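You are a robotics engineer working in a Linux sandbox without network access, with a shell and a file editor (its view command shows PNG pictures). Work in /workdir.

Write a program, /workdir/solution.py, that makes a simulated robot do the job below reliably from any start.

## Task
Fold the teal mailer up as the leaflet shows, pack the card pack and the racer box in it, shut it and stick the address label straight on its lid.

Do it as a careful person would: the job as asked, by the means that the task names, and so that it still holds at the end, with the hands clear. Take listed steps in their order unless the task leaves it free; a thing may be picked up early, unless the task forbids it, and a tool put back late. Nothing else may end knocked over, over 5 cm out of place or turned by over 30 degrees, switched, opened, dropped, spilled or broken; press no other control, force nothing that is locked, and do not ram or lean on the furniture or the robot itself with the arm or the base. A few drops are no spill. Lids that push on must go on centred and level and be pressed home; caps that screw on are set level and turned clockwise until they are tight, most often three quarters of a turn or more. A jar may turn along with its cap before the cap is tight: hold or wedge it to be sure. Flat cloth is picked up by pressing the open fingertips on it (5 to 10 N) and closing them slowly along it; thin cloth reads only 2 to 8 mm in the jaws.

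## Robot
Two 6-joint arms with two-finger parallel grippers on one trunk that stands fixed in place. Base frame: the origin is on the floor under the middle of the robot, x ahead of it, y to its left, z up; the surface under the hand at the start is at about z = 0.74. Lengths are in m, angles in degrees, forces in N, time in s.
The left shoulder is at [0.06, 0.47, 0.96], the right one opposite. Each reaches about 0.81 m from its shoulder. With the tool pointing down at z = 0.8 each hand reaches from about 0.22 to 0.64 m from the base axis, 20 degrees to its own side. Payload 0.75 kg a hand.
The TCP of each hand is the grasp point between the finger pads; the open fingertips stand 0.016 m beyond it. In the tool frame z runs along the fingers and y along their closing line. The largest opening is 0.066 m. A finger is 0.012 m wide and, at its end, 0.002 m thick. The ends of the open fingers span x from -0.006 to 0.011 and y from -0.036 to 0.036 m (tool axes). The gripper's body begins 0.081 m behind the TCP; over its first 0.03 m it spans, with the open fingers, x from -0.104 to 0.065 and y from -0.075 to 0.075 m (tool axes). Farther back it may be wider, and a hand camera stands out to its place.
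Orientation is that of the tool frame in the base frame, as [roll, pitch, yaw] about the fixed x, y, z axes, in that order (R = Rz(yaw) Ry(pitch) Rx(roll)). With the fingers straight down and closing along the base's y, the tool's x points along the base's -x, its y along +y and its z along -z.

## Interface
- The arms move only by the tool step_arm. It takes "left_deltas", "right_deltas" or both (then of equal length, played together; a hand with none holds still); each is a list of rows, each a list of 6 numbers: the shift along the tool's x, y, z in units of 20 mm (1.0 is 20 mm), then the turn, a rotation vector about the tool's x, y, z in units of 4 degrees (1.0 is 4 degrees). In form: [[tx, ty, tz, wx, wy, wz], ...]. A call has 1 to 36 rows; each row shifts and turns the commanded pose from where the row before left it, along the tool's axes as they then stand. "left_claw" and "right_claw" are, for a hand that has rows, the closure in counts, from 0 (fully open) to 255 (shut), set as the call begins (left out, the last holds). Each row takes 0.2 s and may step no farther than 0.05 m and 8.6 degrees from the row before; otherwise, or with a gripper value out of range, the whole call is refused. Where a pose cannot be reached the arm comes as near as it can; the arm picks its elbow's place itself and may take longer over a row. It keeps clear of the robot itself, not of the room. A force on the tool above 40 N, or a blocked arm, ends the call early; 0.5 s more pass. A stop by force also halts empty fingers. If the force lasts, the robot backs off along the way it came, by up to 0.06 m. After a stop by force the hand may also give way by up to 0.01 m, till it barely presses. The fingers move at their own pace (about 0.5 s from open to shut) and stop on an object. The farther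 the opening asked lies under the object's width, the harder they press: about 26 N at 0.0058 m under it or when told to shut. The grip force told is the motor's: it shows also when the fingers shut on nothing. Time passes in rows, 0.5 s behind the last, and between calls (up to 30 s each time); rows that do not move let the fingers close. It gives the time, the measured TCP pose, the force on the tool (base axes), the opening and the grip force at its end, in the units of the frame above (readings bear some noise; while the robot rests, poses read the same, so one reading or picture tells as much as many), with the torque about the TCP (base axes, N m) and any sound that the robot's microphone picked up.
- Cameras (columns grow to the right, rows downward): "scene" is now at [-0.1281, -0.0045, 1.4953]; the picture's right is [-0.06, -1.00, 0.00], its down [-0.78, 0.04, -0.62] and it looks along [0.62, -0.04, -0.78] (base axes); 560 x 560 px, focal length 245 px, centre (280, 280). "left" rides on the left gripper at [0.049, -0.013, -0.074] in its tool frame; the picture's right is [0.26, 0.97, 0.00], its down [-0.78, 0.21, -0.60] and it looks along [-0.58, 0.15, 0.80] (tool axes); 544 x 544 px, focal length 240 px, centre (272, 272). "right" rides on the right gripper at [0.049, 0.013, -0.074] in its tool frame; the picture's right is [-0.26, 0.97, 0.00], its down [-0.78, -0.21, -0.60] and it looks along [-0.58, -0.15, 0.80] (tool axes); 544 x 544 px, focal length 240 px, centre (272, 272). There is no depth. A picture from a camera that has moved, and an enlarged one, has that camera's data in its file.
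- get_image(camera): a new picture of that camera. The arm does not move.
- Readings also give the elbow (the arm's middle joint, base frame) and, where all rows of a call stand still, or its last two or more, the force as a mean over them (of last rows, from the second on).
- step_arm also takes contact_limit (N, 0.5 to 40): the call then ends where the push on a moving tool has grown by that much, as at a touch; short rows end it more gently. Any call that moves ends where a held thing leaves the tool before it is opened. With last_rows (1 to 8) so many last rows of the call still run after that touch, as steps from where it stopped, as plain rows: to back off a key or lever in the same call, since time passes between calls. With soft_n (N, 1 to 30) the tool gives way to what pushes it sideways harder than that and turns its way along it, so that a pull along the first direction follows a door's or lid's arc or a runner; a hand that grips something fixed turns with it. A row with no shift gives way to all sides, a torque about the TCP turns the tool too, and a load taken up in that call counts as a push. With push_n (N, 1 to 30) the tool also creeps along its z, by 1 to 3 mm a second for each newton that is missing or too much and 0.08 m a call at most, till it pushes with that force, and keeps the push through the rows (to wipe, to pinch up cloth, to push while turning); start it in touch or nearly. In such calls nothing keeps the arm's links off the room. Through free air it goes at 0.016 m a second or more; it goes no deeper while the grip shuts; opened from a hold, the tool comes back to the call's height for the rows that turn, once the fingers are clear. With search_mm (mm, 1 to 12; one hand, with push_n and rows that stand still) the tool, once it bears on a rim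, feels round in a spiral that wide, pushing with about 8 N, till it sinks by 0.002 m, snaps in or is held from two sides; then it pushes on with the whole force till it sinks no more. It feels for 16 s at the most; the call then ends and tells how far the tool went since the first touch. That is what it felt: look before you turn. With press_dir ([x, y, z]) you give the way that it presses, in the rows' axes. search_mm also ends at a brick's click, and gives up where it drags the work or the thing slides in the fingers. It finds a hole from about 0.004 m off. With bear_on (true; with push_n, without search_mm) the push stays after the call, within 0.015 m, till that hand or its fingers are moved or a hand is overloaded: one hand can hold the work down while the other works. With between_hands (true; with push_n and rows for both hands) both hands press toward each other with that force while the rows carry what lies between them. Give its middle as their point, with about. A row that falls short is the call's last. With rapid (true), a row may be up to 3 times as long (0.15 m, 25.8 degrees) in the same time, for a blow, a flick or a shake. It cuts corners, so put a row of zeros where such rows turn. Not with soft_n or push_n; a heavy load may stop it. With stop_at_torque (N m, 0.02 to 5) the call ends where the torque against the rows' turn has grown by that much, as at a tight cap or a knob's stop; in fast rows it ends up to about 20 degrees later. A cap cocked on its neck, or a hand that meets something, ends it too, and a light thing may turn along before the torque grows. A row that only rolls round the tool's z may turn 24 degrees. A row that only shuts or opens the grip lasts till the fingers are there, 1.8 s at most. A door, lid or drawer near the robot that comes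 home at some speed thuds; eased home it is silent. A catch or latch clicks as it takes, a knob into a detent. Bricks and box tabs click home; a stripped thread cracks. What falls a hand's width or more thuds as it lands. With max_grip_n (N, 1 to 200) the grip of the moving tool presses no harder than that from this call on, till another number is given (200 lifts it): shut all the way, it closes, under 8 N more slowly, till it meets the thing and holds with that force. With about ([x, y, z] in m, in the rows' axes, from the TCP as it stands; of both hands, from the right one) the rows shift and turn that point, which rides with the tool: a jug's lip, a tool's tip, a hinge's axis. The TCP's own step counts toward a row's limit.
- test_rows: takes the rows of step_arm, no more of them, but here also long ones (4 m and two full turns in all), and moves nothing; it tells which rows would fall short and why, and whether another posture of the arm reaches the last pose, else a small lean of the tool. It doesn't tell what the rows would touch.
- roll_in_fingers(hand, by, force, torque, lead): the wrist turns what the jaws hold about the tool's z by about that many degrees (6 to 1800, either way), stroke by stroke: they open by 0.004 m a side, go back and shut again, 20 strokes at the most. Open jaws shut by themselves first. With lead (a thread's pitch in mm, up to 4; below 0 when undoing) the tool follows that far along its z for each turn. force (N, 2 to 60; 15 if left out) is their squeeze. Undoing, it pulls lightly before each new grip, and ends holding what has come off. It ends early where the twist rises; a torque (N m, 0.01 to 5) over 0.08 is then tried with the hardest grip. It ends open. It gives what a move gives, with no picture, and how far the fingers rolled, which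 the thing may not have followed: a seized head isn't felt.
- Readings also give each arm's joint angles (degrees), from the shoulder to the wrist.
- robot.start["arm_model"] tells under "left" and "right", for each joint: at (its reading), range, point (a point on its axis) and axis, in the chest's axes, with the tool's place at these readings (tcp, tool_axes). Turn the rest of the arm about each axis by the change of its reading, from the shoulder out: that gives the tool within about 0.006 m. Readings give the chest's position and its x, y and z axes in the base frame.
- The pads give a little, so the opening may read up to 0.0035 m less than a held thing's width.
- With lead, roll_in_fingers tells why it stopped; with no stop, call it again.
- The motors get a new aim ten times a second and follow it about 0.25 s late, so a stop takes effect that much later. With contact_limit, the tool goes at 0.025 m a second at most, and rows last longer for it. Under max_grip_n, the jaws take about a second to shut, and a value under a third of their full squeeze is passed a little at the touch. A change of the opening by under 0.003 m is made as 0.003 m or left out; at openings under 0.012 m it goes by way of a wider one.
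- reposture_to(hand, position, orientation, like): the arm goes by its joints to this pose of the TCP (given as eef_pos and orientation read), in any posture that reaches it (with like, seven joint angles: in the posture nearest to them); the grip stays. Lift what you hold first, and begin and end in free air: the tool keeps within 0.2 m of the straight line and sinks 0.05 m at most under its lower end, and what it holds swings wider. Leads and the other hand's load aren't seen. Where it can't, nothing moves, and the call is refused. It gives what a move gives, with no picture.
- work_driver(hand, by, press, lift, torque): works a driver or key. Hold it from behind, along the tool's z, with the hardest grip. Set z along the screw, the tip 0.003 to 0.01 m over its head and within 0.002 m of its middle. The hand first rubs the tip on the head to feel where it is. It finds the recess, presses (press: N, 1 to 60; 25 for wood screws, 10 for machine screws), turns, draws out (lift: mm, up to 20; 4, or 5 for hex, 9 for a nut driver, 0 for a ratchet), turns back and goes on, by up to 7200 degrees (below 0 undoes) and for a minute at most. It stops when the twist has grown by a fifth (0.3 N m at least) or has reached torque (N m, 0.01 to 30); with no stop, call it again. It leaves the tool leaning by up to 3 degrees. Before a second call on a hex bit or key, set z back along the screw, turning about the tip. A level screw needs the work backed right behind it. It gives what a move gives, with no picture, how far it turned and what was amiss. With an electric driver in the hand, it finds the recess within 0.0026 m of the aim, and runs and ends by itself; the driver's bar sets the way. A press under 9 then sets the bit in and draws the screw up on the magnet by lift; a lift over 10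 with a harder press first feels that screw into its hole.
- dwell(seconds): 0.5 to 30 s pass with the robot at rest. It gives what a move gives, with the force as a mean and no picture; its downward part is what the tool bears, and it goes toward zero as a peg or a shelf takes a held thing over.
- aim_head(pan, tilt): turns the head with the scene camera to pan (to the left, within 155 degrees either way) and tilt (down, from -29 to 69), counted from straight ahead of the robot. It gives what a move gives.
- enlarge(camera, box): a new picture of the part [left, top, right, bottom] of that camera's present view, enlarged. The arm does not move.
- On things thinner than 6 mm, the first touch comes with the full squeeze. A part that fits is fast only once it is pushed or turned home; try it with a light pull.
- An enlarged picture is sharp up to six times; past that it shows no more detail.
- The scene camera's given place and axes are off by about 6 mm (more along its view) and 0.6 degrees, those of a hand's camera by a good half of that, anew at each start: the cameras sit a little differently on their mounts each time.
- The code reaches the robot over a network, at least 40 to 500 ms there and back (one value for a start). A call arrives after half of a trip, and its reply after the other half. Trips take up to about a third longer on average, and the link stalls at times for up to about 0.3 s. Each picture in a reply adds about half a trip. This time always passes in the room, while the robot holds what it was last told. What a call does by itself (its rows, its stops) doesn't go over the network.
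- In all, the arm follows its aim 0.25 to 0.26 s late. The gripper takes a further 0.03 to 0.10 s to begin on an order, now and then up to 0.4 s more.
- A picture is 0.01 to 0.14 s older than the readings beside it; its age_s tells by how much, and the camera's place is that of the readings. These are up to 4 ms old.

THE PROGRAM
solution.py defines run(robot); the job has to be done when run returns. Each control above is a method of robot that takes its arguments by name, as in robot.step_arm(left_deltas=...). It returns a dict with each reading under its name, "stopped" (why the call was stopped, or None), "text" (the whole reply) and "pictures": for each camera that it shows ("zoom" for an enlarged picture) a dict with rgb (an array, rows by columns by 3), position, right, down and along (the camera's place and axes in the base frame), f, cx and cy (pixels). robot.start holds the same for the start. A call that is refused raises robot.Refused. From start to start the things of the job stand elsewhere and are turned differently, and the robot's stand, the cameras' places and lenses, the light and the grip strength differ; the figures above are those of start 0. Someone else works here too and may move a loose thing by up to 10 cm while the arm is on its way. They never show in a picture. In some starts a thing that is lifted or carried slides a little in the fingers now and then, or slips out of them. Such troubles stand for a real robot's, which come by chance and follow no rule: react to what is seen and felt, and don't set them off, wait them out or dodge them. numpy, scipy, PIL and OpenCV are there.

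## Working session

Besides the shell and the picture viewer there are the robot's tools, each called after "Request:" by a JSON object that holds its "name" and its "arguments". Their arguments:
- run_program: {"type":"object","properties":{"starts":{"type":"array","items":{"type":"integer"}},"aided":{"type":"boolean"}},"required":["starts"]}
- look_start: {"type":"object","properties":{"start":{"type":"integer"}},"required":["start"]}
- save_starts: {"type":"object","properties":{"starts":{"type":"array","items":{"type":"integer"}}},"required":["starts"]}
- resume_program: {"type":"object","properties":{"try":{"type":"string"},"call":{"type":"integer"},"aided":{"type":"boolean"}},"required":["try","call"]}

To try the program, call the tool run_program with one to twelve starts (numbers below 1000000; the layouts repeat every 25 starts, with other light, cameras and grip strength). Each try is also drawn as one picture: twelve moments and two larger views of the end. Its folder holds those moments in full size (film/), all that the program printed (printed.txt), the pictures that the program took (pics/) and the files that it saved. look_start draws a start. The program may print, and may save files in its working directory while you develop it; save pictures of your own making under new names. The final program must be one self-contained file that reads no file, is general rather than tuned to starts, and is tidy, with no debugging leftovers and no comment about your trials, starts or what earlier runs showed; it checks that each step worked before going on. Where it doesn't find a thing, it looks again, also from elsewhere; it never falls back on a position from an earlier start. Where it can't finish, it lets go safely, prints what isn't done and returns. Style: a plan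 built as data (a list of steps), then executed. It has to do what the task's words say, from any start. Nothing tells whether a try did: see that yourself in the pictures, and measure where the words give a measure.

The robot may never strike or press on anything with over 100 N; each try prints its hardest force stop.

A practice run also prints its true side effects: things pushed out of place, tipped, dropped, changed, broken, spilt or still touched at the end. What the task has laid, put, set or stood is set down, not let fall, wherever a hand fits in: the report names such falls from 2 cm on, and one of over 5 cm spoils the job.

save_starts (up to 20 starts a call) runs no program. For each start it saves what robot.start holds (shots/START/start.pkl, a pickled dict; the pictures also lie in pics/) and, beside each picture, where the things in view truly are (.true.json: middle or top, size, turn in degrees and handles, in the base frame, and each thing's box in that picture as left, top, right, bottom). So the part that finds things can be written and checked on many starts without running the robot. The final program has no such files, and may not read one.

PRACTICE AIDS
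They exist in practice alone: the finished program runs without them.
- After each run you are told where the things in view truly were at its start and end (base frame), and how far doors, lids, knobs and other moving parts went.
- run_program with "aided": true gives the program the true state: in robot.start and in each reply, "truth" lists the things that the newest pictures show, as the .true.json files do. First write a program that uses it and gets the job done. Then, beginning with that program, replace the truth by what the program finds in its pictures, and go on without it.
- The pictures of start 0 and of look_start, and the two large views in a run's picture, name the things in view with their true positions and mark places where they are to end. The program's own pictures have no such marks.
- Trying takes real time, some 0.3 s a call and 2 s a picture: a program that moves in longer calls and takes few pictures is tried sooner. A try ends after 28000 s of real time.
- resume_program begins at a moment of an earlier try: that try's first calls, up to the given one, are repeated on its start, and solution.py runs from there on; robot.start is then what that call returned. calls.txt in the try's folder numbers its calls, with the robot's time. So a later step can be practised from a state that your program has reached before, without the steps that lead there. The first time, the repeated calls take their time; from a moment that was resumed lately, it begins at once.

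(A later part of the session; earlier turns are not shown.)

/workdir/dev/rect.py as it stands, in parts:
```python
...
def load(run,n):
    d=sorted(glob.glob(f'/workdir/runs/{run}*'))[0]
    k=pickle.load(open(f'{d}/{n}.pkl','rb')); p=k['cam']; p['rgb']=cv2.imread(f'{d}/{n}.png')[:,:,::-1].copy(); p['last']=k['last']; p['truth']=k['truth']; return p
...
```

```bash
cd /workdir; ls; ls src dev; wc -l src/*; cat src/s1_core.py
```

```text
__pycache__
dev
pics
runs
shots
solution.py
src
start0
tmp1.py
tmp2.py
v
dev:
base.py
c1.py
c2.py
c3.py
c4.py
c5.py
ctl.py
e1.py
e10.py
e11.py
e12.py
e13.py
e2.py
e3.py
e4.py
e5.py
e6.py
e7.py
e8.py
e9.py
fing.py
g1.py
geo.py
k1.py
k2.py
k3.py
k4.py
lay.py
lg.sh
mk.sh
mont.py
obs.pkl
obs2.pkl
obs3.pkl
off.py
rect.py
t1.py
t2.py
t3.py
vis0.py

src:
d0_dev.py
lg.sh
lib.py
mk.py
mont.py
o1.py
s1_core.py
s2_model.py
s3_cal.py
   53 src/d0_dev.py
    2 src/lg.sh
    3 src/lib.py
   10 src/mk.py
   11 src/mont.py
    7 src/o1.py
  358 src/s1_core.py
  193 src/s2_model.py
   96 src/s3_cal.py
  733 total
"""Fold the teal mailer, pack it, shut it and label it.

Lengths are in mm and angles in degrees unless a name says otherwise. The mailer's own frame has its
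origin under the middle of its floor, X towards the lid, Y to the left and Z up.
"""
import cv2
import numpy as np
from scipy.ndimage import map_coordinates
from scipy.optimize import least_squares
from scipy.spatial.transform import Rotation

TABLE = 740.0
HANDS = ('left', 'right')
SIDE = {'left': 1, 'right': -1}
OTHER = {'left': 'right', 'right': 'left'}
EX, EY, EZ = np.eye(3)
inv = np.linalg.inv
norm = np.linalg.norm


class Setback(Exception):
    """A step went wrong in a way that another attempt may mend."""


# ---------------------------------------------------------------- geometry

def vec(*values):
    return np.array(values, float)


def sin(degrees):
    return np.sin(np.radians(degrees))


def cos(degrees):
    return np.cos(np.radians(degrees))


def wrap(degrees, period=360):
    return (degrees + period / 2) % period - period / 2


def unit(v):
    return np.asarray(v, float) / norm(v)


def spin(rotvec):
    """Rotation matrix of a rotation vector in radians."""
    return cv2.Rodrigues(np.asarray(rotvec, float))[0]


def rotvec_of(rotation):
    return Rotation.from_matrix(rotation[:3, :3]).as_rotvec()


def turn(axis, degrees):
    return spin(unit(axis) * np.radians(degrees))


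def pose(rotation=np.eye(3), place=(0, 0, 0)):
    result = np.eye(4)
    result[:3, :3], result[:3, 3] = rotation, place
    return result


def shift(x=0.0, y=0.0, z=0.0):
    return pose(place=(x, y, z))


def nudge(six):
    """Pose of a shift in mm followed by a rotation vector in degrees."""
    return pose(spin(np.radians(six[3:])), six[:3])


def about(point, axis, degrees):
    rotation = turn(axis, degrees)
    return pose(rotation, point - rotation @ point)


def on_table(x, y, yaw, z=0.0):
    return pose(turn(EZ, yaw), (x, y, TABLE + z))


def yaw_of(frame):
    return np.degrees(np.arctan2(frame[1, 0], frame[0, 0]))


def carry(frame, points):
    return np.asarray(points, float) @ frame[:3, :3].T + frame[:3, 3]


def gap(a, b):
    """Distance and angle between two poses."""
    return norm(a[:3, 3] - b[:3, 3]), np.degrees(norm(rotvec_of(a[:3, :3].T @ b[:3, :3])))


def between(a, b, share):
    rotation = a[:3, :3] @ spin(share * rotvec_of(a[:3, :3].T @ b[:3, :3]))
    return pose(rotation, a[:3, 3] + share * (b[:3, 3] - a[:3, 3]))


def pieces(a, b, stride, twist):
    distance, angle = gap(a, b)
    return max(1, int(np.ceil(max(distance / stride, angle / twist) - 1e-6)))


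def attitude(lean_x, lean_y, camera):
    """Tool axes of a hand that leans towards X and Y by these angles, its camera on the side of this bearing."""
    z = -unit([np.tan(np.radians(lean_x)), np.tan(np.radians(lean_y)), 1])
    y = unit(np.cross(z, [cos(camera), sin(camera), 0]))
    return np.column_stack([np.cross(y, z), y, z])


# ---------------------------------------------------------------- arms

TIP = shift(3.7, 0, 16)            # the point between the ends of the fingers, in the tool frame
OPEN = 66.0


class Arm:
    """One arm: its kinematics, the errors found in them, and the lag that friction gives its joints."""

    JOINTS = [0, 1, 3, 4, 5, 6]
    STIFFNESS = vec(110, 190, 170, 30, 60, 15) * 1000
    EASY = np.radians([45, 15, 80, 0, 70, 0])

    def __init__(self, name, start):
        model = {key: np.array(value, float) for key, value in start['arm_model'][name].items()
                 if key in ('at', 'range', 'point', 'axis', 'tcp', 'tool_axes')}
        chest = vec(*start['chest position'])
        self.name = name
        self.zero = np.radians(model['at'][self.JOINTS])
        self.limits = np.radians(model['range'][self.JOINTS])
        self.points = (model['point'][self.JOINTS] + chest) * 1000
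        self.axes = np.array([unit(axis) for axis in model['axis'][self.JOINTS]])
        self.tool = pose(Rotation.from_matrix(model['tool_axes'].T).as_matrix(), (model['tcp'] + chest) * 1000)
        self.base, self.offsets = np.eye(4), np.zeros(6)
        self.lag_up = np.radians([0.1, 0.15, 0.65, 0.35, -0.1, 0.15])
        self.lag_down = np.radians([-0.1, -1.4, 0.05, 0.0, -0.5, -0.25])
        self.read(start)
        self.mount = inv(self.told) @ Picture(start['pictures'][name]).camera
        self.restart()

    def chain(self, q):
        """Tool pose and Jacobian at these joint angles."""
        frame, axes, points = np.eye(4), [], []
        for axis, point, angle in zip(self.axes, self.points, q - self.zero):
            axes.append(frame[:3, :3] @ axis)
            points.append(carry(frame, point))
            rotation = spin(axis * angle)
            frame = frame @ pose(rotation, point - rotation @ point)
        frame = frame @ self.tool
        return frame, np.vstack([np.cross(axes, frame[:3, 3] - np.array(points)).T, np.transpose(axes)])

    def solve(self, target, q):
        """Joint angles near q that give this tool pose, and what they miss it by."""
        weights = vec(1, 1, 1, 200, 200, 200)
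        for _ in range(60):
            frame, jacobian = self.chain(q)
            error = np.r_[target[:3, 3] - frame[:3, 3], rotvec_of(target @ inv(frame))] * weights
            if norm(error) < 0.01:
                break
            jacobian = jacobian * weights[:, None]
            step = jacobian.T @ np.linalg.solve(jacobian @ jacobian.T + 10 * np.eye(6), error)
            q = q + step / max(1, np.abs(step).max() / 0.3)
        return q, norm(error)

    def true_tool(self, q):
        return self.base @ self.chain(q + self.offsets)[0]

    @property
    def tip(self):
        return self.true_tool(self.q) @ TIP

    def joints_for(self, tip, near=None):
        """Motor angles that bring the fingertips to this pose, near the given ones or in the easiest posture."""
        q, miss = self.solve(inv(self.base) @ tip @ inv(TIP), self.EASY if near is None else near + self.offsets)
        if near is None:
            q = wrap(q, 2 * np.pi)
            if abs(q[3]) > np.radians(115):
                q = wrap(q * vec(1, 1, 1, 1, -1, 1) + vec(0, 0, 0, np.pi, 0, np.pi), 2 * np.pi)
        q = q - self.offsets
        if miss > 1 or np.minimum(q - self.limits[:, 0], self.limits[:, 1] - q).min() < np.radians(1):
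            raise Setback(f'the {self.name} hand cannot reach {tip[:3, 3].round()}')
        return q

    def reaches(self, tip):
        try:
            self.joints_for(tip)
        except Setback:
            return False
        return True

    def read(self, reply):
        reading = {key[len(self.name) + 1:]: value for key, value in reply.items() if key.startswith(self.name + '_')}
        rotation = Rotation.from_euler('xyz', reading['orientation'], degrees=True).as_matrix()
        self.told = pose(rotation, vec(*reading['eef_pos']) * 1000)
        self.q = self.solve(self.told, np.radians(reading['joint angles'])[self.JOINTS])[0]
        self.force = vec(*reading.get('mean force', reading['force']))
        self.width = reading['width'] * 1000

    def restart(self, command=None):
        """Take the present place as the goal, as the robot does after a stop."""
        self.command = self.told if command is None else command
        self.aim = self.solve(self.command, self.q)[0]
        self.goal, self.synced = self.tip, command is not None

    def aims_along(self, path, force):
        """Motor aims that lead the fingertips along the path in spite of friction, pushing with this force."""
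        middle, half = (self.lag_up + self.lag_down) / 2, (self.lag_up - self.lag_down) / 2
        drag = np.clip((self.aim - self.q - middle) / half, -1, 1)
        q, aims, self.run = self.q, [], np.zeros(6)
        for tip in path:
            step = self.joints_for(tip, q) - q
            q = q + step
            self.run = np.where(step * self.run < 0, step, self.run + step)
            drag = np.clip(drag + step / np.radians(0.04), -1, 1)
            aims.append(q + middle + half * drag + self.chain(q)[1][:3].T @ force / self.STIFFNESS)
        return aims

    def learn_lag(self):
        """After a move through free air, note by how much each joint has stayed behind its aim."""
        most = np.radians([0.3, 0.6, 0.7, 0.5, 0.6, 0.5])
        for j in np.flatnonzero(np.abs(self.run) > np.radians(0.08)):
            lag = self.lag_up if self.run[j] > 0 else self.lag_down
            lag[j] += 0.7 * np.clip(self.aim[j] - self.q[j] - lag[j], -most[j], most[j])
        middle = (self.lag_up + self.lag_down) / 2
        half = np.maximum(self.lag_up - self.lag_down, np.radians([0.1, 0.8, 0.2, 0.1, 0.1, 0.1])) / 2
        self.lag_up, self.lag_down = middle + half, middle - half


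class Rig:
    """Both arms and the cameras, moved by true fingertip poses."""

    def __init__(self, robot):
        self.robot = robot
        self.arm = {hand: Arm(hand, robot.start) for hand in HANDS}
        self.heard = ''

    def call(self, control, **arguments):
        try:
            reply = getattr(self.robot, control)(**arguments)
        except self.robot.Refused as refusal:
            raise Setback(f'{control} was refused: {refusal}')
        if 'left_eef_pos' in reply:
            for arm in self.arm.values():
                arm.read(reply)
        self.heard += ' '.join(line for line in reply['text'].splitlines() if 'click' in line)
        return reply

    @staticmethod
    def in_step(starts, goals, stride, twist):
        """Cut the hands' ways through their goals into equally many short pieces."""
        ways = {hand: [starts[hand]] for hand in goals}
        for i in range(max(map(len, goals.values()))):
            ends = {hand: (ways[hand][-1], goals[hand][min(i, len(goals[hand]) - 1)]) for hand in goals}
            count = max(pieces(*pair, stride, twist) for pair in ends.values())
            for hand, pair in ends.items():
                ways[hand] += [between(*pair, (k + 1) / count) for k in range(count)]
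        return ways

    def move(self, goals, stride=25.0, width=None, force=None, free=False, rest=1, **options):
        """Lead the fingertips straight through their goals, a stride in each fifth of a second.

        goals, width and force are given by hand; free says that the move ends in free air.
        """
        goals = {hand: goal if isinstance(goal, list) else [goal] for hand, goal in goals.items()}
        ways = self.in_step({hand: self.arm[hand].goal for hand in goals}, goals, stride, 6.5)
        aims = {hand: self.arm[hand].aims_along(way[1:], (force or {}).get(hand, np.zeros(3)))
                for hand, way in ways.items()}
        commands = self.in_step({hand: self.arm[hand].command for hand in goals},
                                {hand: [self.arm[hand].chain(q)[0] for q in aims[hand]] for hand in goals}, 49, 8.4)
        self.play({hand: way + way[-1:] * rest for hand, way in commands.items()}, width or {}, options)
        for hand in goals:
            arm = self.arm[hand]
            arm.command, arm.aim, arm.goal = commands[hand][-1], aims[hand][-1], ways[hand][-1]
            if free and arm.synced:
                arm.learn_lag()

    def play(self, commands, width, options):
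        rows = {}
        for hand, way in commands.items():
            steps = [inv(a) @ b for a, b in zip(way, way[1:])]
            rows[hand] = [np.r_[step[:3, 3] / 20, np.degrees(rotvec_of(step)) / 4].tolist() for step in steps]
        claws = {f'{hand}_claw': int(round(255 * (1 - opening / OPEN))) for hand, opening in width.items()}
        for first in range(0, max(map(len, rows.values())), 36):
            deltas = {f'{hand}_deltas': rows[hand][first:first + 36] for hand in rows}
            reply = self.call('step_arm', **deltas, **claws, **options)
            if reply['stopped']:
                for hand in rows:
                    self.arm[hand].restart()
                raise Setback(f"a move was stopped: {reply['stopped']}")

    def grip(self, hand, width, rest=4, **options):
        self.play({hand: [self.arm[hand].command] * (rest + 1)}, {hand: width}, options)

    def settle(self, *hands, within=0.7):
        for _ in range(3):
            late = {hand: self.arm[hand].goal for hand in hands
                    if gap(self.arm[hand].tip, self.arm[hand].goal)[0] > within}
            if not late:
                break
            self.move(late, free=True)

    def travel(self, goals, width=None):
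        """Take the hands through free air to these poses, turning them the way that their joints allow."""
        ends = {hand: (self.arm[hand].q, self.arm[hand].joints_for(goal)) for hand, goal in goals.items()}
        count = max(int(np.degrees(np.abs(b - a).max()) / 6) + 1 for a, b in ends.values())
        ways = {}
        for hand, (a, b) in ends.items():
            arm, ways[hand] = self.arm[hand], []
            for share in np.linspace(0, 1, count + 1)[1:]:
                place = between(arm.goal, goals[hand], share)[:3, 3]
                ways[hand].append(pose((arm.true_tool(a + share * (b - a)) @ TIP)[:3, :3], place))
        self.move(ways, stride=35, width=width, free=True)

    def anchor(self, hand, tip):
        """Go to a pose in free air by its absolute place, after which the robot's aim is known exactly."""
        arm = self.arm[hand]
        q = arm.joints_for(tip)
        tool = arm.chain(q)[0]
        self.call('reposture_to', hand=hand, position=(tool[:3, 3] / 1000).tolist(),
                  orientation=Rotation.from_matrix(tool[:3, :3]).as_euler('xyz', degrees=True).tolist(),
                  like=np.insert(np.degrees(q), 2, 0).tolist())
        arm.restart(tool)

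    def picture(self, camera):
        picture = Picture(self.call('get_image', camera=camera)['pictures'][camera])
        if camera in HANDS:
            arm = self.arm[camera]
            picture.q, picture.camera = arm.q, arm.true_tool(arm.q) @ arm.mount
        return picture


class Picture:
    """A picture with the pose and lens of its camera."""

    def __init__(self, data):
        self.rgb = np.asarray(data['rgb'], np.float32)
        self.focal, self.centre = data['f'], vec(data['cx'], data['cy'])
        axes = np.column_stack([data['right'], data['down'], data['along']])
        self.camera = pose(Rotation.from_matrix(axes).as_matrix(), vec(*data['position']) * 1000)
        red, green, blue = cv2.GaussianBlur(self.rgb, (0, 0), 0.6).transpose(2, 0, 1)
        self.light = green
        self.teal = (np.minimum(green, 1.3 * blue) + np.minimum(blue, 1.3 * green)) / 2 - red
        self.tint = (np.minimum(green, blue) - red) / (np.maximum(green, blue) + 15)

    def pixels(self, points, camera=None):
        local = carry(inv(self.camera if camera is None else camera), points)
        return local[..., :2] / np.maximum(local[..., 2:], 1.0) * self.focal + self.centre

    def rays(self, pixels):
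        flat = (np.asarray(pixels) - self.centre) / self.focal
        return np.concatenate([flat, np.ones_like(flat[..., :1])], -1) @ self.camera[:3, :3].T

    @staticmethod
    def sample(layer, pixels, outside=np.nan):
        return map_coordinates(layer, [pixels[..., 1] - 0.5, pixels[..., 0] - 0.5], order=1, cval=outside)
```

```bash
cd /workdir; cat src/s2_model.py; cat src/s3_cal.py
```

```text
# ---------------------------------------------------------------- the mailer and how it is seen

CARD = 3.0


class Panel:
    """A convex piece of card, hinged to its parent along the side from its last corner to its first."""

    def __init__(self, parent, corners, creases=()):
        self.parent = parent
        self.corners = np.array(corners, float)
        sides = np.roll(self.corners, -1, 0) - self.corners
        normals = np.column_stack([sides[:, 1], -sides[:, 0]]) / norm(sides, axis=1)[:, None]
        self.normals = normals * np.sign(normals[0] @ (self.corners[0] - self.corners.mean(0)))
        self.bounds = (self.normals * self.corners).sum(1)
        self.hinge = np.r_[self.corners[0], CARD / 2]
        self.axis = np.cross(EZ, np.r_[self.normals[-1], 0])
        marks = [(*(self.corners[i] + side * share), *self.normals[i], i not in creases and i != len(sides) - 1)
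                 for i, side in enumerate(sides) if norm(side) > 8
                 for share in np.linspace(0, 1, int(norm(side) / 5) + 3)[1:-1]]
        self.marks = np.array(marks)            # points on the outline: place, outward normal, whether it is cut


def mailer_panels():
    def whole(half):
        return half + [(x, -y) for x, y in reversed(half)]

    panels = {
        'floor': Panel(None, whole([(-56.5, 93.2), (56.5, 93.2)]), (0, 1, 2)),
        'front wall': Panel('floor', whole([(-56.5, 90), (-121.4, 90)]), (0, 2)),
        'back wall': Panel('floor', whole([(56.5, 90), (121.4, 90)]), (0, 1, 2)),
        'lid': Panel('back wall', whole([(121.4, 82), (231.4, 82)]), (0, 1, 2)),
        'tuck flap': Panel('lid', whole([(231.4, 77.4), (273, 77.4), (281.3, 74.3), (287.1, 68.6), (291.3, 57)])),
    }
    ear = [(60, 90), (60.4, 138.3), (63, 142.5), (103.8, 142.5), (117.8, 116.3), (119.6, 90)]
    wing = [(125.8, 82), (127.1, 93), (132.2, 104), (140.1, 114), (153.1, 125.8), (171, 138.2), (206.1, 138.2),
            (225.5, 82)]
    for hand, side in SIDE.items():
        for name, parent, corners, creases in (
                ('front ear', 'front wall', [(-x, y) for x, y in ear], ()),
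                ('back ear', 'back wall', ear, ()),
                ('outer wall', 'floor', [(-57.9, 93.2), (-57.9, 158.2), (57.9, 158.2), (57.9, 93.2)], (1,)),
                ('wall top', f'{hand} outer wall', [(-54, 158.2), (-54, 165), (54, 165), (54, 158.2)], (1,)),
                ('inner wall', f'{hand} wall top', [(-54, 165), (-50.9, 228.7), (50.9, 228.7), (54, 165)], ()),
                ('wing', 'lid', wing, ())):
            panels[f'{hand} {name}'] = Panel(parent, [(x, y * side) for x, y in corners], creases)
    return panels


PANELS = mailer_panels()


class Mailer:
    """Where the mailer lies and how far each of its creases is folded."""

    def __init__(self, x, y, yaw, angles=None):
        self.place = vec(x, y, yaw)
        self.angles = dict.fromkeys(PANELS, 0.0) | (angles or {})

    @property
    def frame(self):
        return on_table(*self.place)

    def changed(self, move=(0, 0, 0), angles=None):
        return Mailer(*(self.place + move), self.angles | (angles or {}))

    def frames(self):
        frames = {None: self.frame}
        for name, panel in PANELS.items():
            frames[name] = frames[panel.parent] @ about(panel.hinge, panel.axis, self.angles[name])
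        return np.array([frames[name] for name in PANELS])

    def footprint(self):
        """Corners of each panel in the world."""
        return [carry(frame, np.c_[panel.corners, np.zeros(len(panel.corners))])
                for frame, panel in zip(self.frames(), PANELS.values())]

    def depth(self, eye, rays):
        """How many ray lengths from the eye each ray meets card."""
        nearest = np.full(len(rays), np.inf)
        for frame, panel in zip(self.frames(), PANELS.values()):
            origin, way = carry(inv(frame), eye), rays @ frame[:3, :3]
            for level in (0.0, CARD):
                reach = (level - origin[2]) / np.where(np.abs(way[:, 2]) < 1e-9, 1e-9, way[:, 2])
                spots = origin[:2] + way[:, :2] * reach[:, None]
                inside = (spots @ panel.normals.T < panel.bounds + 0.5).all(1) & (reach > 0)
                nearest = np.where(inside, np.minimum(nearest, reach), nearest)
        return nearest


class Outline:
    """The points of a mailer's outline that a picture should show as an edge of its teal faces."""

    def __init__(self, mailer, picture, only=None):
        self.picture = picture
        eye, frames, rows = picture.camera[:3, 3], mailer.frames(), []
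        for i, (name, panel) in enumerate(PANELS.items()):
            local = carry(inv(frames[i]), eye)
            if (only is None or name in only) and abs(local[2]) > 0.12 * norm(local - panel.hinge):
                level = CARD * (local[2] > 0)
                rows += [(i, x, y, level, nx, ny, 0, cut) for x, y, nx, ny, cut in panel.marks]
        rows = np.array(rows).reshape(-1, 8)
        self.panel, self.local = rows[:, 0].astype(int), rows[:, 1:4]
        points = self.points(frames)
        outward = np.einsum('nij,nj->ni', frames[self.panel, :3, :3], rows[:, 4:7])
        along = np.einsum('nij,nj->ni', frames[self.panel, :3, :3], np.cross(EZ, rows[:, 4:7]))
        pixels = picture.pixels(points)
        tangent = picture.pixels(points + along) - pixels
        normal = np.column_stack([tangent[:, 1], -tangent[:, 0]]) / (norm(tangent, axis=1)[:, None] + 1e-9)
        normal *= np.sign((normal * (picture.pixels(points + outward) - pixels)).sum(1))[:, None]
        distance = carry(inv(picture.camera), points)[:, 2]
        unhidden = mailer.depth(eye, points - eye) > 1 - 4 / np.maximum(distance, 5)
        beyond = mailer.depth(eye, picture.rays(pixels + normal * (2 + 2.5 * picture.focal / np.maximum(distance, 20))[:, None]))
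        edge_on_view = (rows[:, 7] > 0) & (((eye - points) * outward).sum(1) > 0.35 * norm(eye - points, axis=1))
        keep = (distance > 25) & unhidden & (np.isinf(beyond) | edge_on_view)
        keep &= ((pixels > 6) & (pixels < vec(*picture.teal.shape[::-1]) - 6)).all(1)
        self.panel, self.local, self.normal, self.expected = self.panel[keep], self.local[keep], normal[keep], pixels[keep]

    def points(self, frames):
        return np.einsum('nij,nj->ni', frames[self.panel, :3, :3], self.local) + frames[self.panel, :3, 3]

    def search(self, reach):
        """Look across the outline, this many pixels either way, for the place where the teal ends."""
        steps = np.arange(-reach - 3, reach + 3.1, 0.5)
        line = self.expected[:, None] + self.normal[:, None] * steps[:, None]
        teal, tint, light = (Picture.sample(layer, line) for layer in
                             (self.picture.teal, self.picture.tint, self.picture.light))
        with np.errstate(invalid='ignore'):
            drop = teal[:, 4:-8] - teal[:, 8:-4]
            real = (tint[:, 1:-11] > 0.2) & (drop > 0.3 * teal[:, 1:-11]) & (light[:, 11:-1] > 0.45 * light[:, 1:-11])
        score = np.where(real, drop, 0) * (1 - 0.4 * np.abs(steps[6:-6]) / reach)
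        best, each = score.argmax(1), np.arange(len(score))
        window = np.stack([teal[each, best + k] for k in range(2, 11)], 1)
        share = np.clip((window - window[:, -1:]) / (window[:, :1] - window[:, -1:] + 1e-6), 0, 1)
        offset = steps[best + 2] + (share.sum(1) - 0.5) * 0.5
        self.found = (score[each, best] > 7) & np.isfinite(offset)
        self.seen = self.expected + self.normal * np.nan_to_num(offset)[:, None]
        return self

    def misfit(self, frames, camera=None):
        pixels = self.picture.pixels(self.points(frames), camera)
        return ((pixels - self.seen) * self.normal).sum(1)[self.found]


def robust_fit(residuals, count, scale, prior=None, rounds=3):
    """A few reweighted Gauss-Newton rounds from zero. Returns the values and their information matrix."""
    x = np.zeros(count)
    pull = np.diag(1 / np.asarray(prior if prior is not None else [1e3] * count, float) ** 2)
    base = residuals(x)
    jacobian = np.column_stack([(residuals(step * 0.01) - base) / 0.01 for step in np.eye(count)])
    for _ in range(rounds):
        now = residuals(x)
        weighted = jacobian.T / (scale ** 2 + now ** 2)
        information = weighted @ jacobian
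        x = x - np.linalg.solve(information + pull, weighted @ now + pull @ x)
    return x, information


def find_flat(picture):
    """Search the whole table top in a picture for the flat blank."""
    cell, size = 4.0, 161
    x, y = np.meshgrid(np.arange(-150, 900, cell), np.arange(-700, 700, cell), indexing='ij')
    tint = Picture.sample(picture.tint, picture.pixels(np.stack([x, y, np.full_like(x, TABLE + CARD)], -1)))
    light = Picture.sample(picture.light, picture.pixels(np.stack([x, y, np.full_like(x, TABLE + CARD)], -1)))
    evidence = (np.nan_to_num(tint) > 0.25) * 1.0 - ((np.nan_to_num(tint) < 0.12) & (np.nan_to_num(light) > 90))
    best = (-np.inf, None)
    for yaw in range(-180, 180, 3):
        shape = np.zeros((size, size), np.uint8)
        for corners in Mailer(0, 0, yaw).footprint():
            cv2.fillConvexPoly(shape, np.round(corners[:, 1::-1] / cell + size // 2).astype(np.int32), 1)
        score = cv2.matchTemplate(evidence.astype(np.float32), shape.astype(np.float32), cv2.TM_CCORR) / shape.sum()
        i, j = np.unravel_index(score.argmax(), score.shape)
        if score[i, j] > best[0]:
            best = (score[i, j], Mailer(x[i + size // 2, 0], y[0, j + size // 2], yaw))
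    if best[0] < 0.4:
        raise Setback('the flat mailer is not in view')
    return best[1]


def fit_camera(mailer, picture, reaches=(30, 20, 12, 6, 4, 3)):
    """Move the picture's camera to where the known mailer says it was. Returns the information on that pose."""
    frames = mailer.frames()
    for reach in reaches:
        outline = Outline(mailer, picture).search(reach)
        if outline.found.sum() < 40:
            return None
        x, information = robust_fit(lambda x: outline.misfit(frames, picture.camera @ nudge(x)), 6,
                                    max(0.4, reach / 5), [20, 20, 20, 5, 5, 5])
        picture.camera = picture.camera @ nudge(x)
    close = np.abs(outline.misfit(frames)) < 0.8
    return information if close.sum() > 60 and close.mean() > 0.75 else None


# ---------------------------------------------------------------- calibration on the flat blank

FINGER_CORNERS = np.array([(x, y, 16.0) for y in (33.2, -33.2) for x in (8.9, -1.5)])
SURVEY = [(0, 10, 180), (-15, 30, 130), (10, 35, 90), (20, 15, 40), (-25, 10, 20), (-30, 30, 100), (0, 40, 170),
          (15, 20, 220), (-20, 5, 260), (-30, 15, 190), (0, 5, 110)]


def finger_corners(pictures, mount):
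    """Pixels of the corners of the open fingertips, which stay dark while the background changes."""
    brightest = np.max([picture.rgb.max(2) for picture in pictures], 0)
    found = []
    for ends in FINGER_CORNERS.reshape(2, 2, 3):
        a, b, root = pictures[0].pixels([*ends, ends.mean(0) * (1, 1.1, -0.25)], mount)
        left, top = ((a + b) / 2 - 60).astype(int)
        window = cv2.resize(brightest[top:top + 120, left:left + 120], None, fx=4, fy=4, interpolation=cv2.INTER_CUBIC)
        dark = (window < np.percentile(window, (8, 70)).mean()).astype(np.uint8)
        contour = max(cv2.findContours(dark, cv2.RETR_EXTERNAL, cv2.CHAIN_APPROX_NONE)[0], key=cv2.contourArea)
        rim = (contour[:, 0] + 0.5) / 4 + (left, top)
        along = unit(b - a)
        ahead = vec(along[1], -along[0]) * np.sign(vec(along[1], -along[0]) @ (a - root))
        first, second = rim[np.argmax(rim @ (ahead - 0.6 * along))], rim[np.argmax(rim @ (ahead + 0.3 * along))]
        across, back = ((rim - (first + second) / 2) @ np.column_stack([along, -ahead])).T
        lines = []
        for chosen in ((np.abs(across) < 0.3 * norm(b - a)) & (back < 4),
                       (np.abs(norm(rim - first, axis=1) - 17) < 11) & (back > 3) & (across < 0),
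                       (np.abs(norm(rim - second, axis=1) - 17) < 11) & (back > 3) & (across > 0)):
            if chosen.sum() < 10:
                return None
            middle = rim[chosen].mean(0)
            normal = np.linalg.svd(rim[chosen] - middle, full_matrices=False)[2][1]
            lines.append(np.r_[normal, -normal @ middle])
        found += [crossing[:2] / crossing[2] for crossing in np.cross(lines[0], lines[1:])]
    return np.array(found)


def survey_poses(arm, blank):
    """Fingertip poses from which the hand's camera sees the blank at many attitudes."""
    side, middle = SIDE[arm.name], carry(blank.frame, (40, 0, 0))
    for lean_x, lean_y, camera in SURVEY:
        axes = attitude(lean_x, side * lean_y, side * camera)
        gaze = axes @ arm.mount[:3, 2]
        place = middle - 90 * gaze * (1, 1, 0) + (0, 0, 100)
        for back in range(0, 200, 20):
            tip = pose(axes, (np.clip(place[0] - back, 290, 450), place[1] + side * back, place[2]))
            if arm.reaches(shift(20, -side * 20) @ tip) and arm.reaches(tip):
                yield tip
                break


def fit_arm(arm, views, nominal, corners):
    """Find the arm's base, joint offsets and camera mount from pictures whose true camera poses are known."""
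    spread = np.r_[[15, 15, 5, 0.5, 0.5, 2], [2.5] * 6, [4, 4, 4, 0.4, 0.4, 0.4]]
    pivot = shift(320, 0, TABLE)

    def apply(x):
        arm.base, arm.offsets, arm.mount = pivot @ nudge(x[:6]) @ inv(pivot), np.radians(x[6:12]), nominal @ nudge(x[12:])

    def residuals(x):
        apply(x)
        parts = []
        for picture, information in views:
            error = inv(picture.camera) @ arm.true_tool(picture.q) @ arm.mount
            doubt = inv(information + np.eye(6) * 1e-3) + np.diag(vec(0.35, 0.35, 0.35, 0.08, 0.08, 0.08) ** 2)
            parts.append(np.linalg.cholesky(inv(doubt)).T @ np.r_[error[:3, 3], np.degrees(rotvec_of(error))])
        if corners is not None:
            parts.append((views[0][0].pixels(FINGER_CORNERS, arm.mount) - corners).ravel() / 0.6)
        return np.concatenate(parts + [x / spread])

    result = least_squares(residuals, np.zeros(18), x_scale=spread, loss='soft_l1', f_scale=2, max_nfev=15)
    return np.sqrt((residuals(result.x)[:6 * len(views)].reshape(-1, 6) ** 2).mean(1))


def calibrate_arm(rig, hand, blank):
    arm, pictures, views = rig.arm[hand], [], []
    nominal = arm.mount
    for tip in list(survey_poses(arm, blank)):
        rig.travel({hand: tip})
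        picture = rig.picture(hand)
        pictures.append(picture)
        information = fit_camera(blank, picture, (30, 20, 12, 6, 4, 3) if len(views) > 1 else (45, 35, 25, 18, 12, 6, 4, 3))
        note('view', hand, len(pictures), information is not None)  # dev
        if information is not None:
            views.append((picture, information))
            if len(views) < 4:
                fit_arm(arm, views, nominal, None)
                arm.goal = arm.tip
    if len(views) < 6:
        raise Setback(f'the {hand} camera has seen too little of the mailer')
    corners = finger_corners(pictures, nominal)
    misfits = fit_arm(arm, views, nominal, corners)
    note(hand, misfits.round(1), np.degrees(arm.offsets).round(2), (inv(nominal) @ arm.mount)[:3, 3].round(1), (pictures[0].pixels(FINGER_CORNERS, arm.mount) - corners).round(1).ravel())  # dev
    arm.goal = arm.tip
    if np.median(misfits) > 2.5:
        raise Setback('the mailer did not lie still')
```

```bash
cd /workdir/src; for f in d0_dev.py mk.py lib.py lg.sh mont.py o1.py; do echo "=== $f"; cat $f; done; ls ../runs | tail -20; ls ../shots/0 ../shots/0/pics
```

```text
=== d0_dev.py


# ---- dev layer
import pickle, os, time
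np.set_printoptions(precision=2, suppress=True, linewidth=220)
LOG = open('log.txt', 'w') if not os.environ.get('OFFLINE') else None
def note(*a): print(*a, file=LOG, flush=True)
class Spy:
    def __init__(s, robot, n=0):
        s._r = robot; s.start = robot.start; s.Refused = robot.Refused; s.n = n; s.truth = {}; s.now = {}; s.eat(robot.start); s.last = robot.start
    def eat(s, r):
        if r.get('truth'):
            s.now = {x['name'].replace('teal mailer ', '').replace('lid wing', 'wing'): x for x in r['truth']}; s.truth.update(s.now)
    def __getattr__(s, k):
        f = getattr(s._r, k)
        def g(**a):
            s.n += 1; r = f(**a); s.eat(r); s.last = r
            if r.get('stopped'): note('STOP', s.n, r['stopped'][:150])
            for kk, v in r.items():
                if not (kk.startswith(('left_', 'right_', 'chest', 'head', 'left joints', 'right joints', 'stopped')) or kk in ('text', 'clock', 'truth', 'pictures', 'arm_model', 'stops so far')): note('NOTE', s.n, kk, ':', v)
            return r
        return g
    def angles(s):
        return ' '.join(f"{''.join(w[0] for w in k.split())}={x['now']:.0f}" for k, x in s.now.items() if 'now' in x and abs(x['now']) > 0.5)
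    def mailer(s):
        m = s.truth['teal mailer']
        return Mailer(m['centre'][0] * 1000, m['centre'][1] * 1000, m['yaw'] + 90, {k: x['now'] for k, x in s.truth.items() if k in PANELS and 'now' in x})
def snap(rig, name, X=None, size=420, cam='scene'):
    if cam == 'scene':
        if not hasattr(rig, 'scene0'): rig.scene0 = rig.picture('scene')
        p = rig.scene0; c = p.pixels(X); h = size / 2 * p.focal / carry(inv(p.camera), X)[2]; c = np.clip(c, h, 560 - h)
        d = rig.call('enlarge', camera='scene', box=[int(v) for v in (c[0] - h, c[1] - h, c[0] + h, c[1] + h)])['pictures']['zoom']
    else: d = rig.call('get_image', camera=cam)['pictures'][cam]
    cv2.imwrite(name + '.png', d['rgb'][:, :, ::-1])
def save(job, name):
    r = job.rig.robot; job.rig.robot = None; s0 = job.rig.__dict__.pop('scene0', None)
    def plain(o):
        if isinstance(o, (Arm, Rig, Mailer, Job)): return ('@', type(o).__name__, plain(o.__dict__))
        if isinstance(o, dict): return {k: plain(v) for k, v in o.items()}
        return o
    pickle.dump((plain(job), r.n, r.truth), open(f'ck_{name}.pkl', 'wb')); job.rig.robot = r
    if s0: job.rig.scene0 = s0
    note('== checkpoint', name, 'call', r.n, 't', r.last.get('clock'))
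def restore(blob, robot):
    def full(o):
        if isinstance(o, tuple) and len(o) == 3 and isinstance(o[0], str) and o[0] == '@':
            x = object.__new__(globals()[o[1]]); x.__dict__.update(full(o[2])); return x
        if isinstance(o, dict): return {k: full(v) for k, v in o.items()}
        return o
    j, n, truth = pickle.loads(blob); job = full(j)
    if robot is not None:
        job.rig.robot = Spy(robot, n); job.rig.robot.truth = truth | job.rig.robot.truth
    return job
=== mk.py
#!/usr/bin/env python3
# mk.py exp.py [run ckname]  -> solution.py
import sys,glob,base64,pickle,py_compile,os
os.chdir('/workdir/src')
s=''.join(open(f).read() for f in sorted(glob.glob('s[0-9]*.py')))+open('d0_dev.py').read()
if len(sys.argv)>2:
    d=sorted(glob.glob(f'/workdir/runs/{sys.argv[2]}*'))[0]; b=open(f'{d}/ck_{sys.argv[3]}.pkl','rb').read()
    s+=f"import base64\nCK=base64.b64decode({base64.b64encode(b)!r})\nCKNAME={sys.argv[3]!r}\n"; print('resume',os.path.basename(d),'call',pickle.loads(b)[1])
else: s+="CK=None\n"
open('/workdir/solution.py','w').write(s+open(sys.argv[1]).read()); py_compile.compile('/workdir/solution.py',doraise=True); print('built')
=== lib.py
import os,glob; os.environ['OFFLINE']='1'
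for f in sorted(glob.glob('/workdir/src/s[0-9]*.py'))+['/workdir/src/d0_dev.py']: exec(compile(open(f).read(),f,'exec'))
def start(s): return pickle.load(open(f'/workdir/shots/{s}/start.pkl','rb'))
=== lg.sh
#!/bin/bash
d=$(ls -dt /workdir/runs/*/ | head -1); cat $d/log.txt
=== mont.py
import sys,cv2,numpy as np,glob,os
# mont.py run cols size names...
run=sorted(glob.glob('/workdir/runs/*'),key=os.path.getmtime)[-1] if sys.argv[1]=='-' else glob.glob(f'/workdir/runs/{sys.argv[1]}_*')[0]
cols,size=int(sys.argv[2]),int(sys.argv[3])
fs=[f for n in sys.argv[4:] for f in sorted(glob.glob(f'{run}/{n}.png')+glob.glob(f'{run}/{n}.jpg'))]
ims=[]
for f in fs:
    im=cv2.imread(f); im=cv2.resize(im,(size,size),interpolation=cv2.INTER_AREA if size<im.shape[0] else cv2.INTER_CUBIC)
    cv2.putText(im,os.path.basename(f)[:-4],(3,14),0,0.5,(0,255,255),1); ims.append(im)
while len(ims)%cols: ims.append(np.zeros_like(ims[0]))
cv2.imwrite('/workdir/v/a.png',np.vstack([np.hstack(ims[i:i+cols]) for i in range(0,len(ims),cols)])); print(run,len(fs))
=== o1.py
from lib import *
import json
for s in range(25):
    st=start(s); t0=time.time(); p=Picture(st['pictures']['scene']); m=find_flat(p)
    tr=[x for x in json.load(open(f'../shots/{s}/pics/000_scene.true.json')) if x['name']=='teal mailer'][0]
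    n=[len(list(survey_poses(Arm(h,st),m))) for h in HANDS]
    print(s,(m.place-[tr['centre'][0]*1000,tr['centre'][1]*1000,tr['yaw']+90]).round(0),n,round(time.time()-t0,1),end=' | ')
004_start13
005_start13
006_start13
007_start13
008_start13
009_start13
009_start9
010_start13
011_start13
012_start13
013_start13
014_start13
015_start13
016_start13
017_start13
018_start13
019_start13
020_start13
021_start13
021_start2
../shots/0:
pics
start.pkl

../shots/0/pics:
000_left.json
000_left.png
000_left.true.json
000_right.json
000_right.png
000_right.true.json
000_scene.json
000_scene.png
000_scene.true.json
```

```bash
cd /workdir/src; python3 -c "
import json
d=json.load(open('../shots/0/pics/000_scene.true.json'))
print(type(d), list(d.keys()) if isinstance(d,dict) else '')
x=d.get('things',d)
for t in x: print(json.dumps(t)[:330])
" | head -60
```

```text
<class 'dict'> ['time_s', 'things']
{"name": "teal mailer", "centre": [0.286, -0.006, 0.741], "size": [0.186, 0.113, 0.003], "yaw": -63.0, "tilt": 0, "foot_top_z": [0.74, 0.743], "box": [243, 302, 307, 344]}
{"name": "card pack", "centre": [0.373, 0.294, 0.758], "size": [0.056, 0.09, 0.018], "yaw": 17.0, "tilt": 0, "foot_top_z": [0.749, 0.767], "box": [176, 294, 205, 316]}
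{"name": "teal mailer inside", "top": [0.289, -0.004, 0.743], "size": [0.142, 0.086], "yaw": -63.0}
{"name": "racer box", "centre": [0.342, 0.42, 0.76], "size": [0.095, 0.04, 0.022], "yaw": 10.0, "tilt": 0, "foot_top_z": [0.749, 0.771], "box": [142, 299, 160, 328]}
{"name": "address label", "centre": [0.338, -0.431, 0.815], "size": [0.059, 0.083, 0.0], "yaw": -80.0, "tilt": 0, "foot_top_z": [0.814, 0.816], "box": [386, 284, 414, 307]}
{"name": "teal mailer left lid wing", "centre": [0.394, 0.17, 0.741], "handles": [[0.392, 0.196, 0.741]], "moves": "turns", "axis": [0.89, 0.46, 0.0], "pivot": [0.403, 0.148, 0.741], "now": 0.0, "shut_open": [90.0, 0.0], "box": [216, 289, 238, 310]}
{"name": "teal mailer left back ear", "centre": [0.311, 0.137, 0.741], "handles": [[0.298, 0.152, 0.741]], "moves": "turns", "axis": [0.89, 0.46, 0.0], "pivot": [0.324, 0.115, 0.741], "now": 0.0, "shut_open": [90.0, 0.0], "box": [225, 311, 244, 330]}
{"name": "teal mailer lid", "centre": [0.442, 0.076, 0.741], "moves": "turns", "axis": [0.46, -0.89, 0.0], "pivot": [0.394, 0.05, 0.741], "now": -0.0, "shut_open": [90.0, 0.0], "box": [227, 271, 278, 309]}
{"name": "teal mailer back wall", "centre": [0.365, 0.035, 0.741], "moves": "turns", "axis": [0.46, -0.89, 0.0], "pivot": [0.336, 0.02, 0.741], "now": -0.0, "shut_open": [90.0, 0.0], "box": [236, 290, 289, 324]}
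{"name": "teal mailer tuck flap", "centre": [0.517, 0.114, 0.741], "handles": [[0.535, 0.124, 0.741]], "moves": "turns", "axis": [0.46, -0.89, 0.0], "pivot": [0.491, 0.101, 0.741], "now": -0.0, "shut_open": [90.0, 0.0], "box": [224, 264, 263, 287]}
{"name": "teal mailer left outer wall", "centre": [0.228, 0.106, 0.741], "moves": "turns", "axis": [0.89, 0.46, 0.0], "pivot": [0.243, 0.077, 0.741], "now": -0.0, "shut_open": [90.0, 0.0], "box": [225, 325, 254, 345]}
{"name": "teal mailer left wall top", "centre": [0.211, 0.138, 0.741], "moves": "turns", "axis": [0.89, 0.46, 0.0], "pivot": [0.213, 0.135, 0.741], "now": 0.0, "shut_open": [90.0, 0.0]}
{"name": "teal mailer left inner wall", "centre": [0.195, 0.169, 0.741], "handles": [[0.184, 0.191, 0.741]], "moves": "turns", "axis": [0.89, 0.46, 0.0], "pivot": [0.21, 0.141, 0.741], "now": 0.0, "shut_open": [90.0, 0.0], "box": [206, 335, 229, 346]}
{"name": "order board", "centre": [0.356, 0.362, 0.744], "size": [0.13, 0.27, 0.009], "yaw": 14.0, "tilt": 0, "foot_top_z": [0.74, 0.749], "box": [128, 288, 211, 338]}
{"name": "teal mailer right lid wing", "centre": [0.491, -0.018, 0.741], "handles": [[0.512, -0.034, 0.741]], "moves": "turns", "axis": [-0.89, -0.46, 0.0], "pivot": [0.479, 0.002, 0.741], "now": 0.0, "shut_open": [90.0, 0.0], "box": [266, 271, 284, 290]}
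{"name": "teal mailer front wall", "centre": [0.207, -0.047, 0.741], "moves": "turns", "axis": [-0.46, 0.89, 0.0], "pivot": [0.236, -0.032, 0.741], "now": 0.0, "shut_open": [90.0, 0.0], "box": [274, 326, 317, 344]}
```

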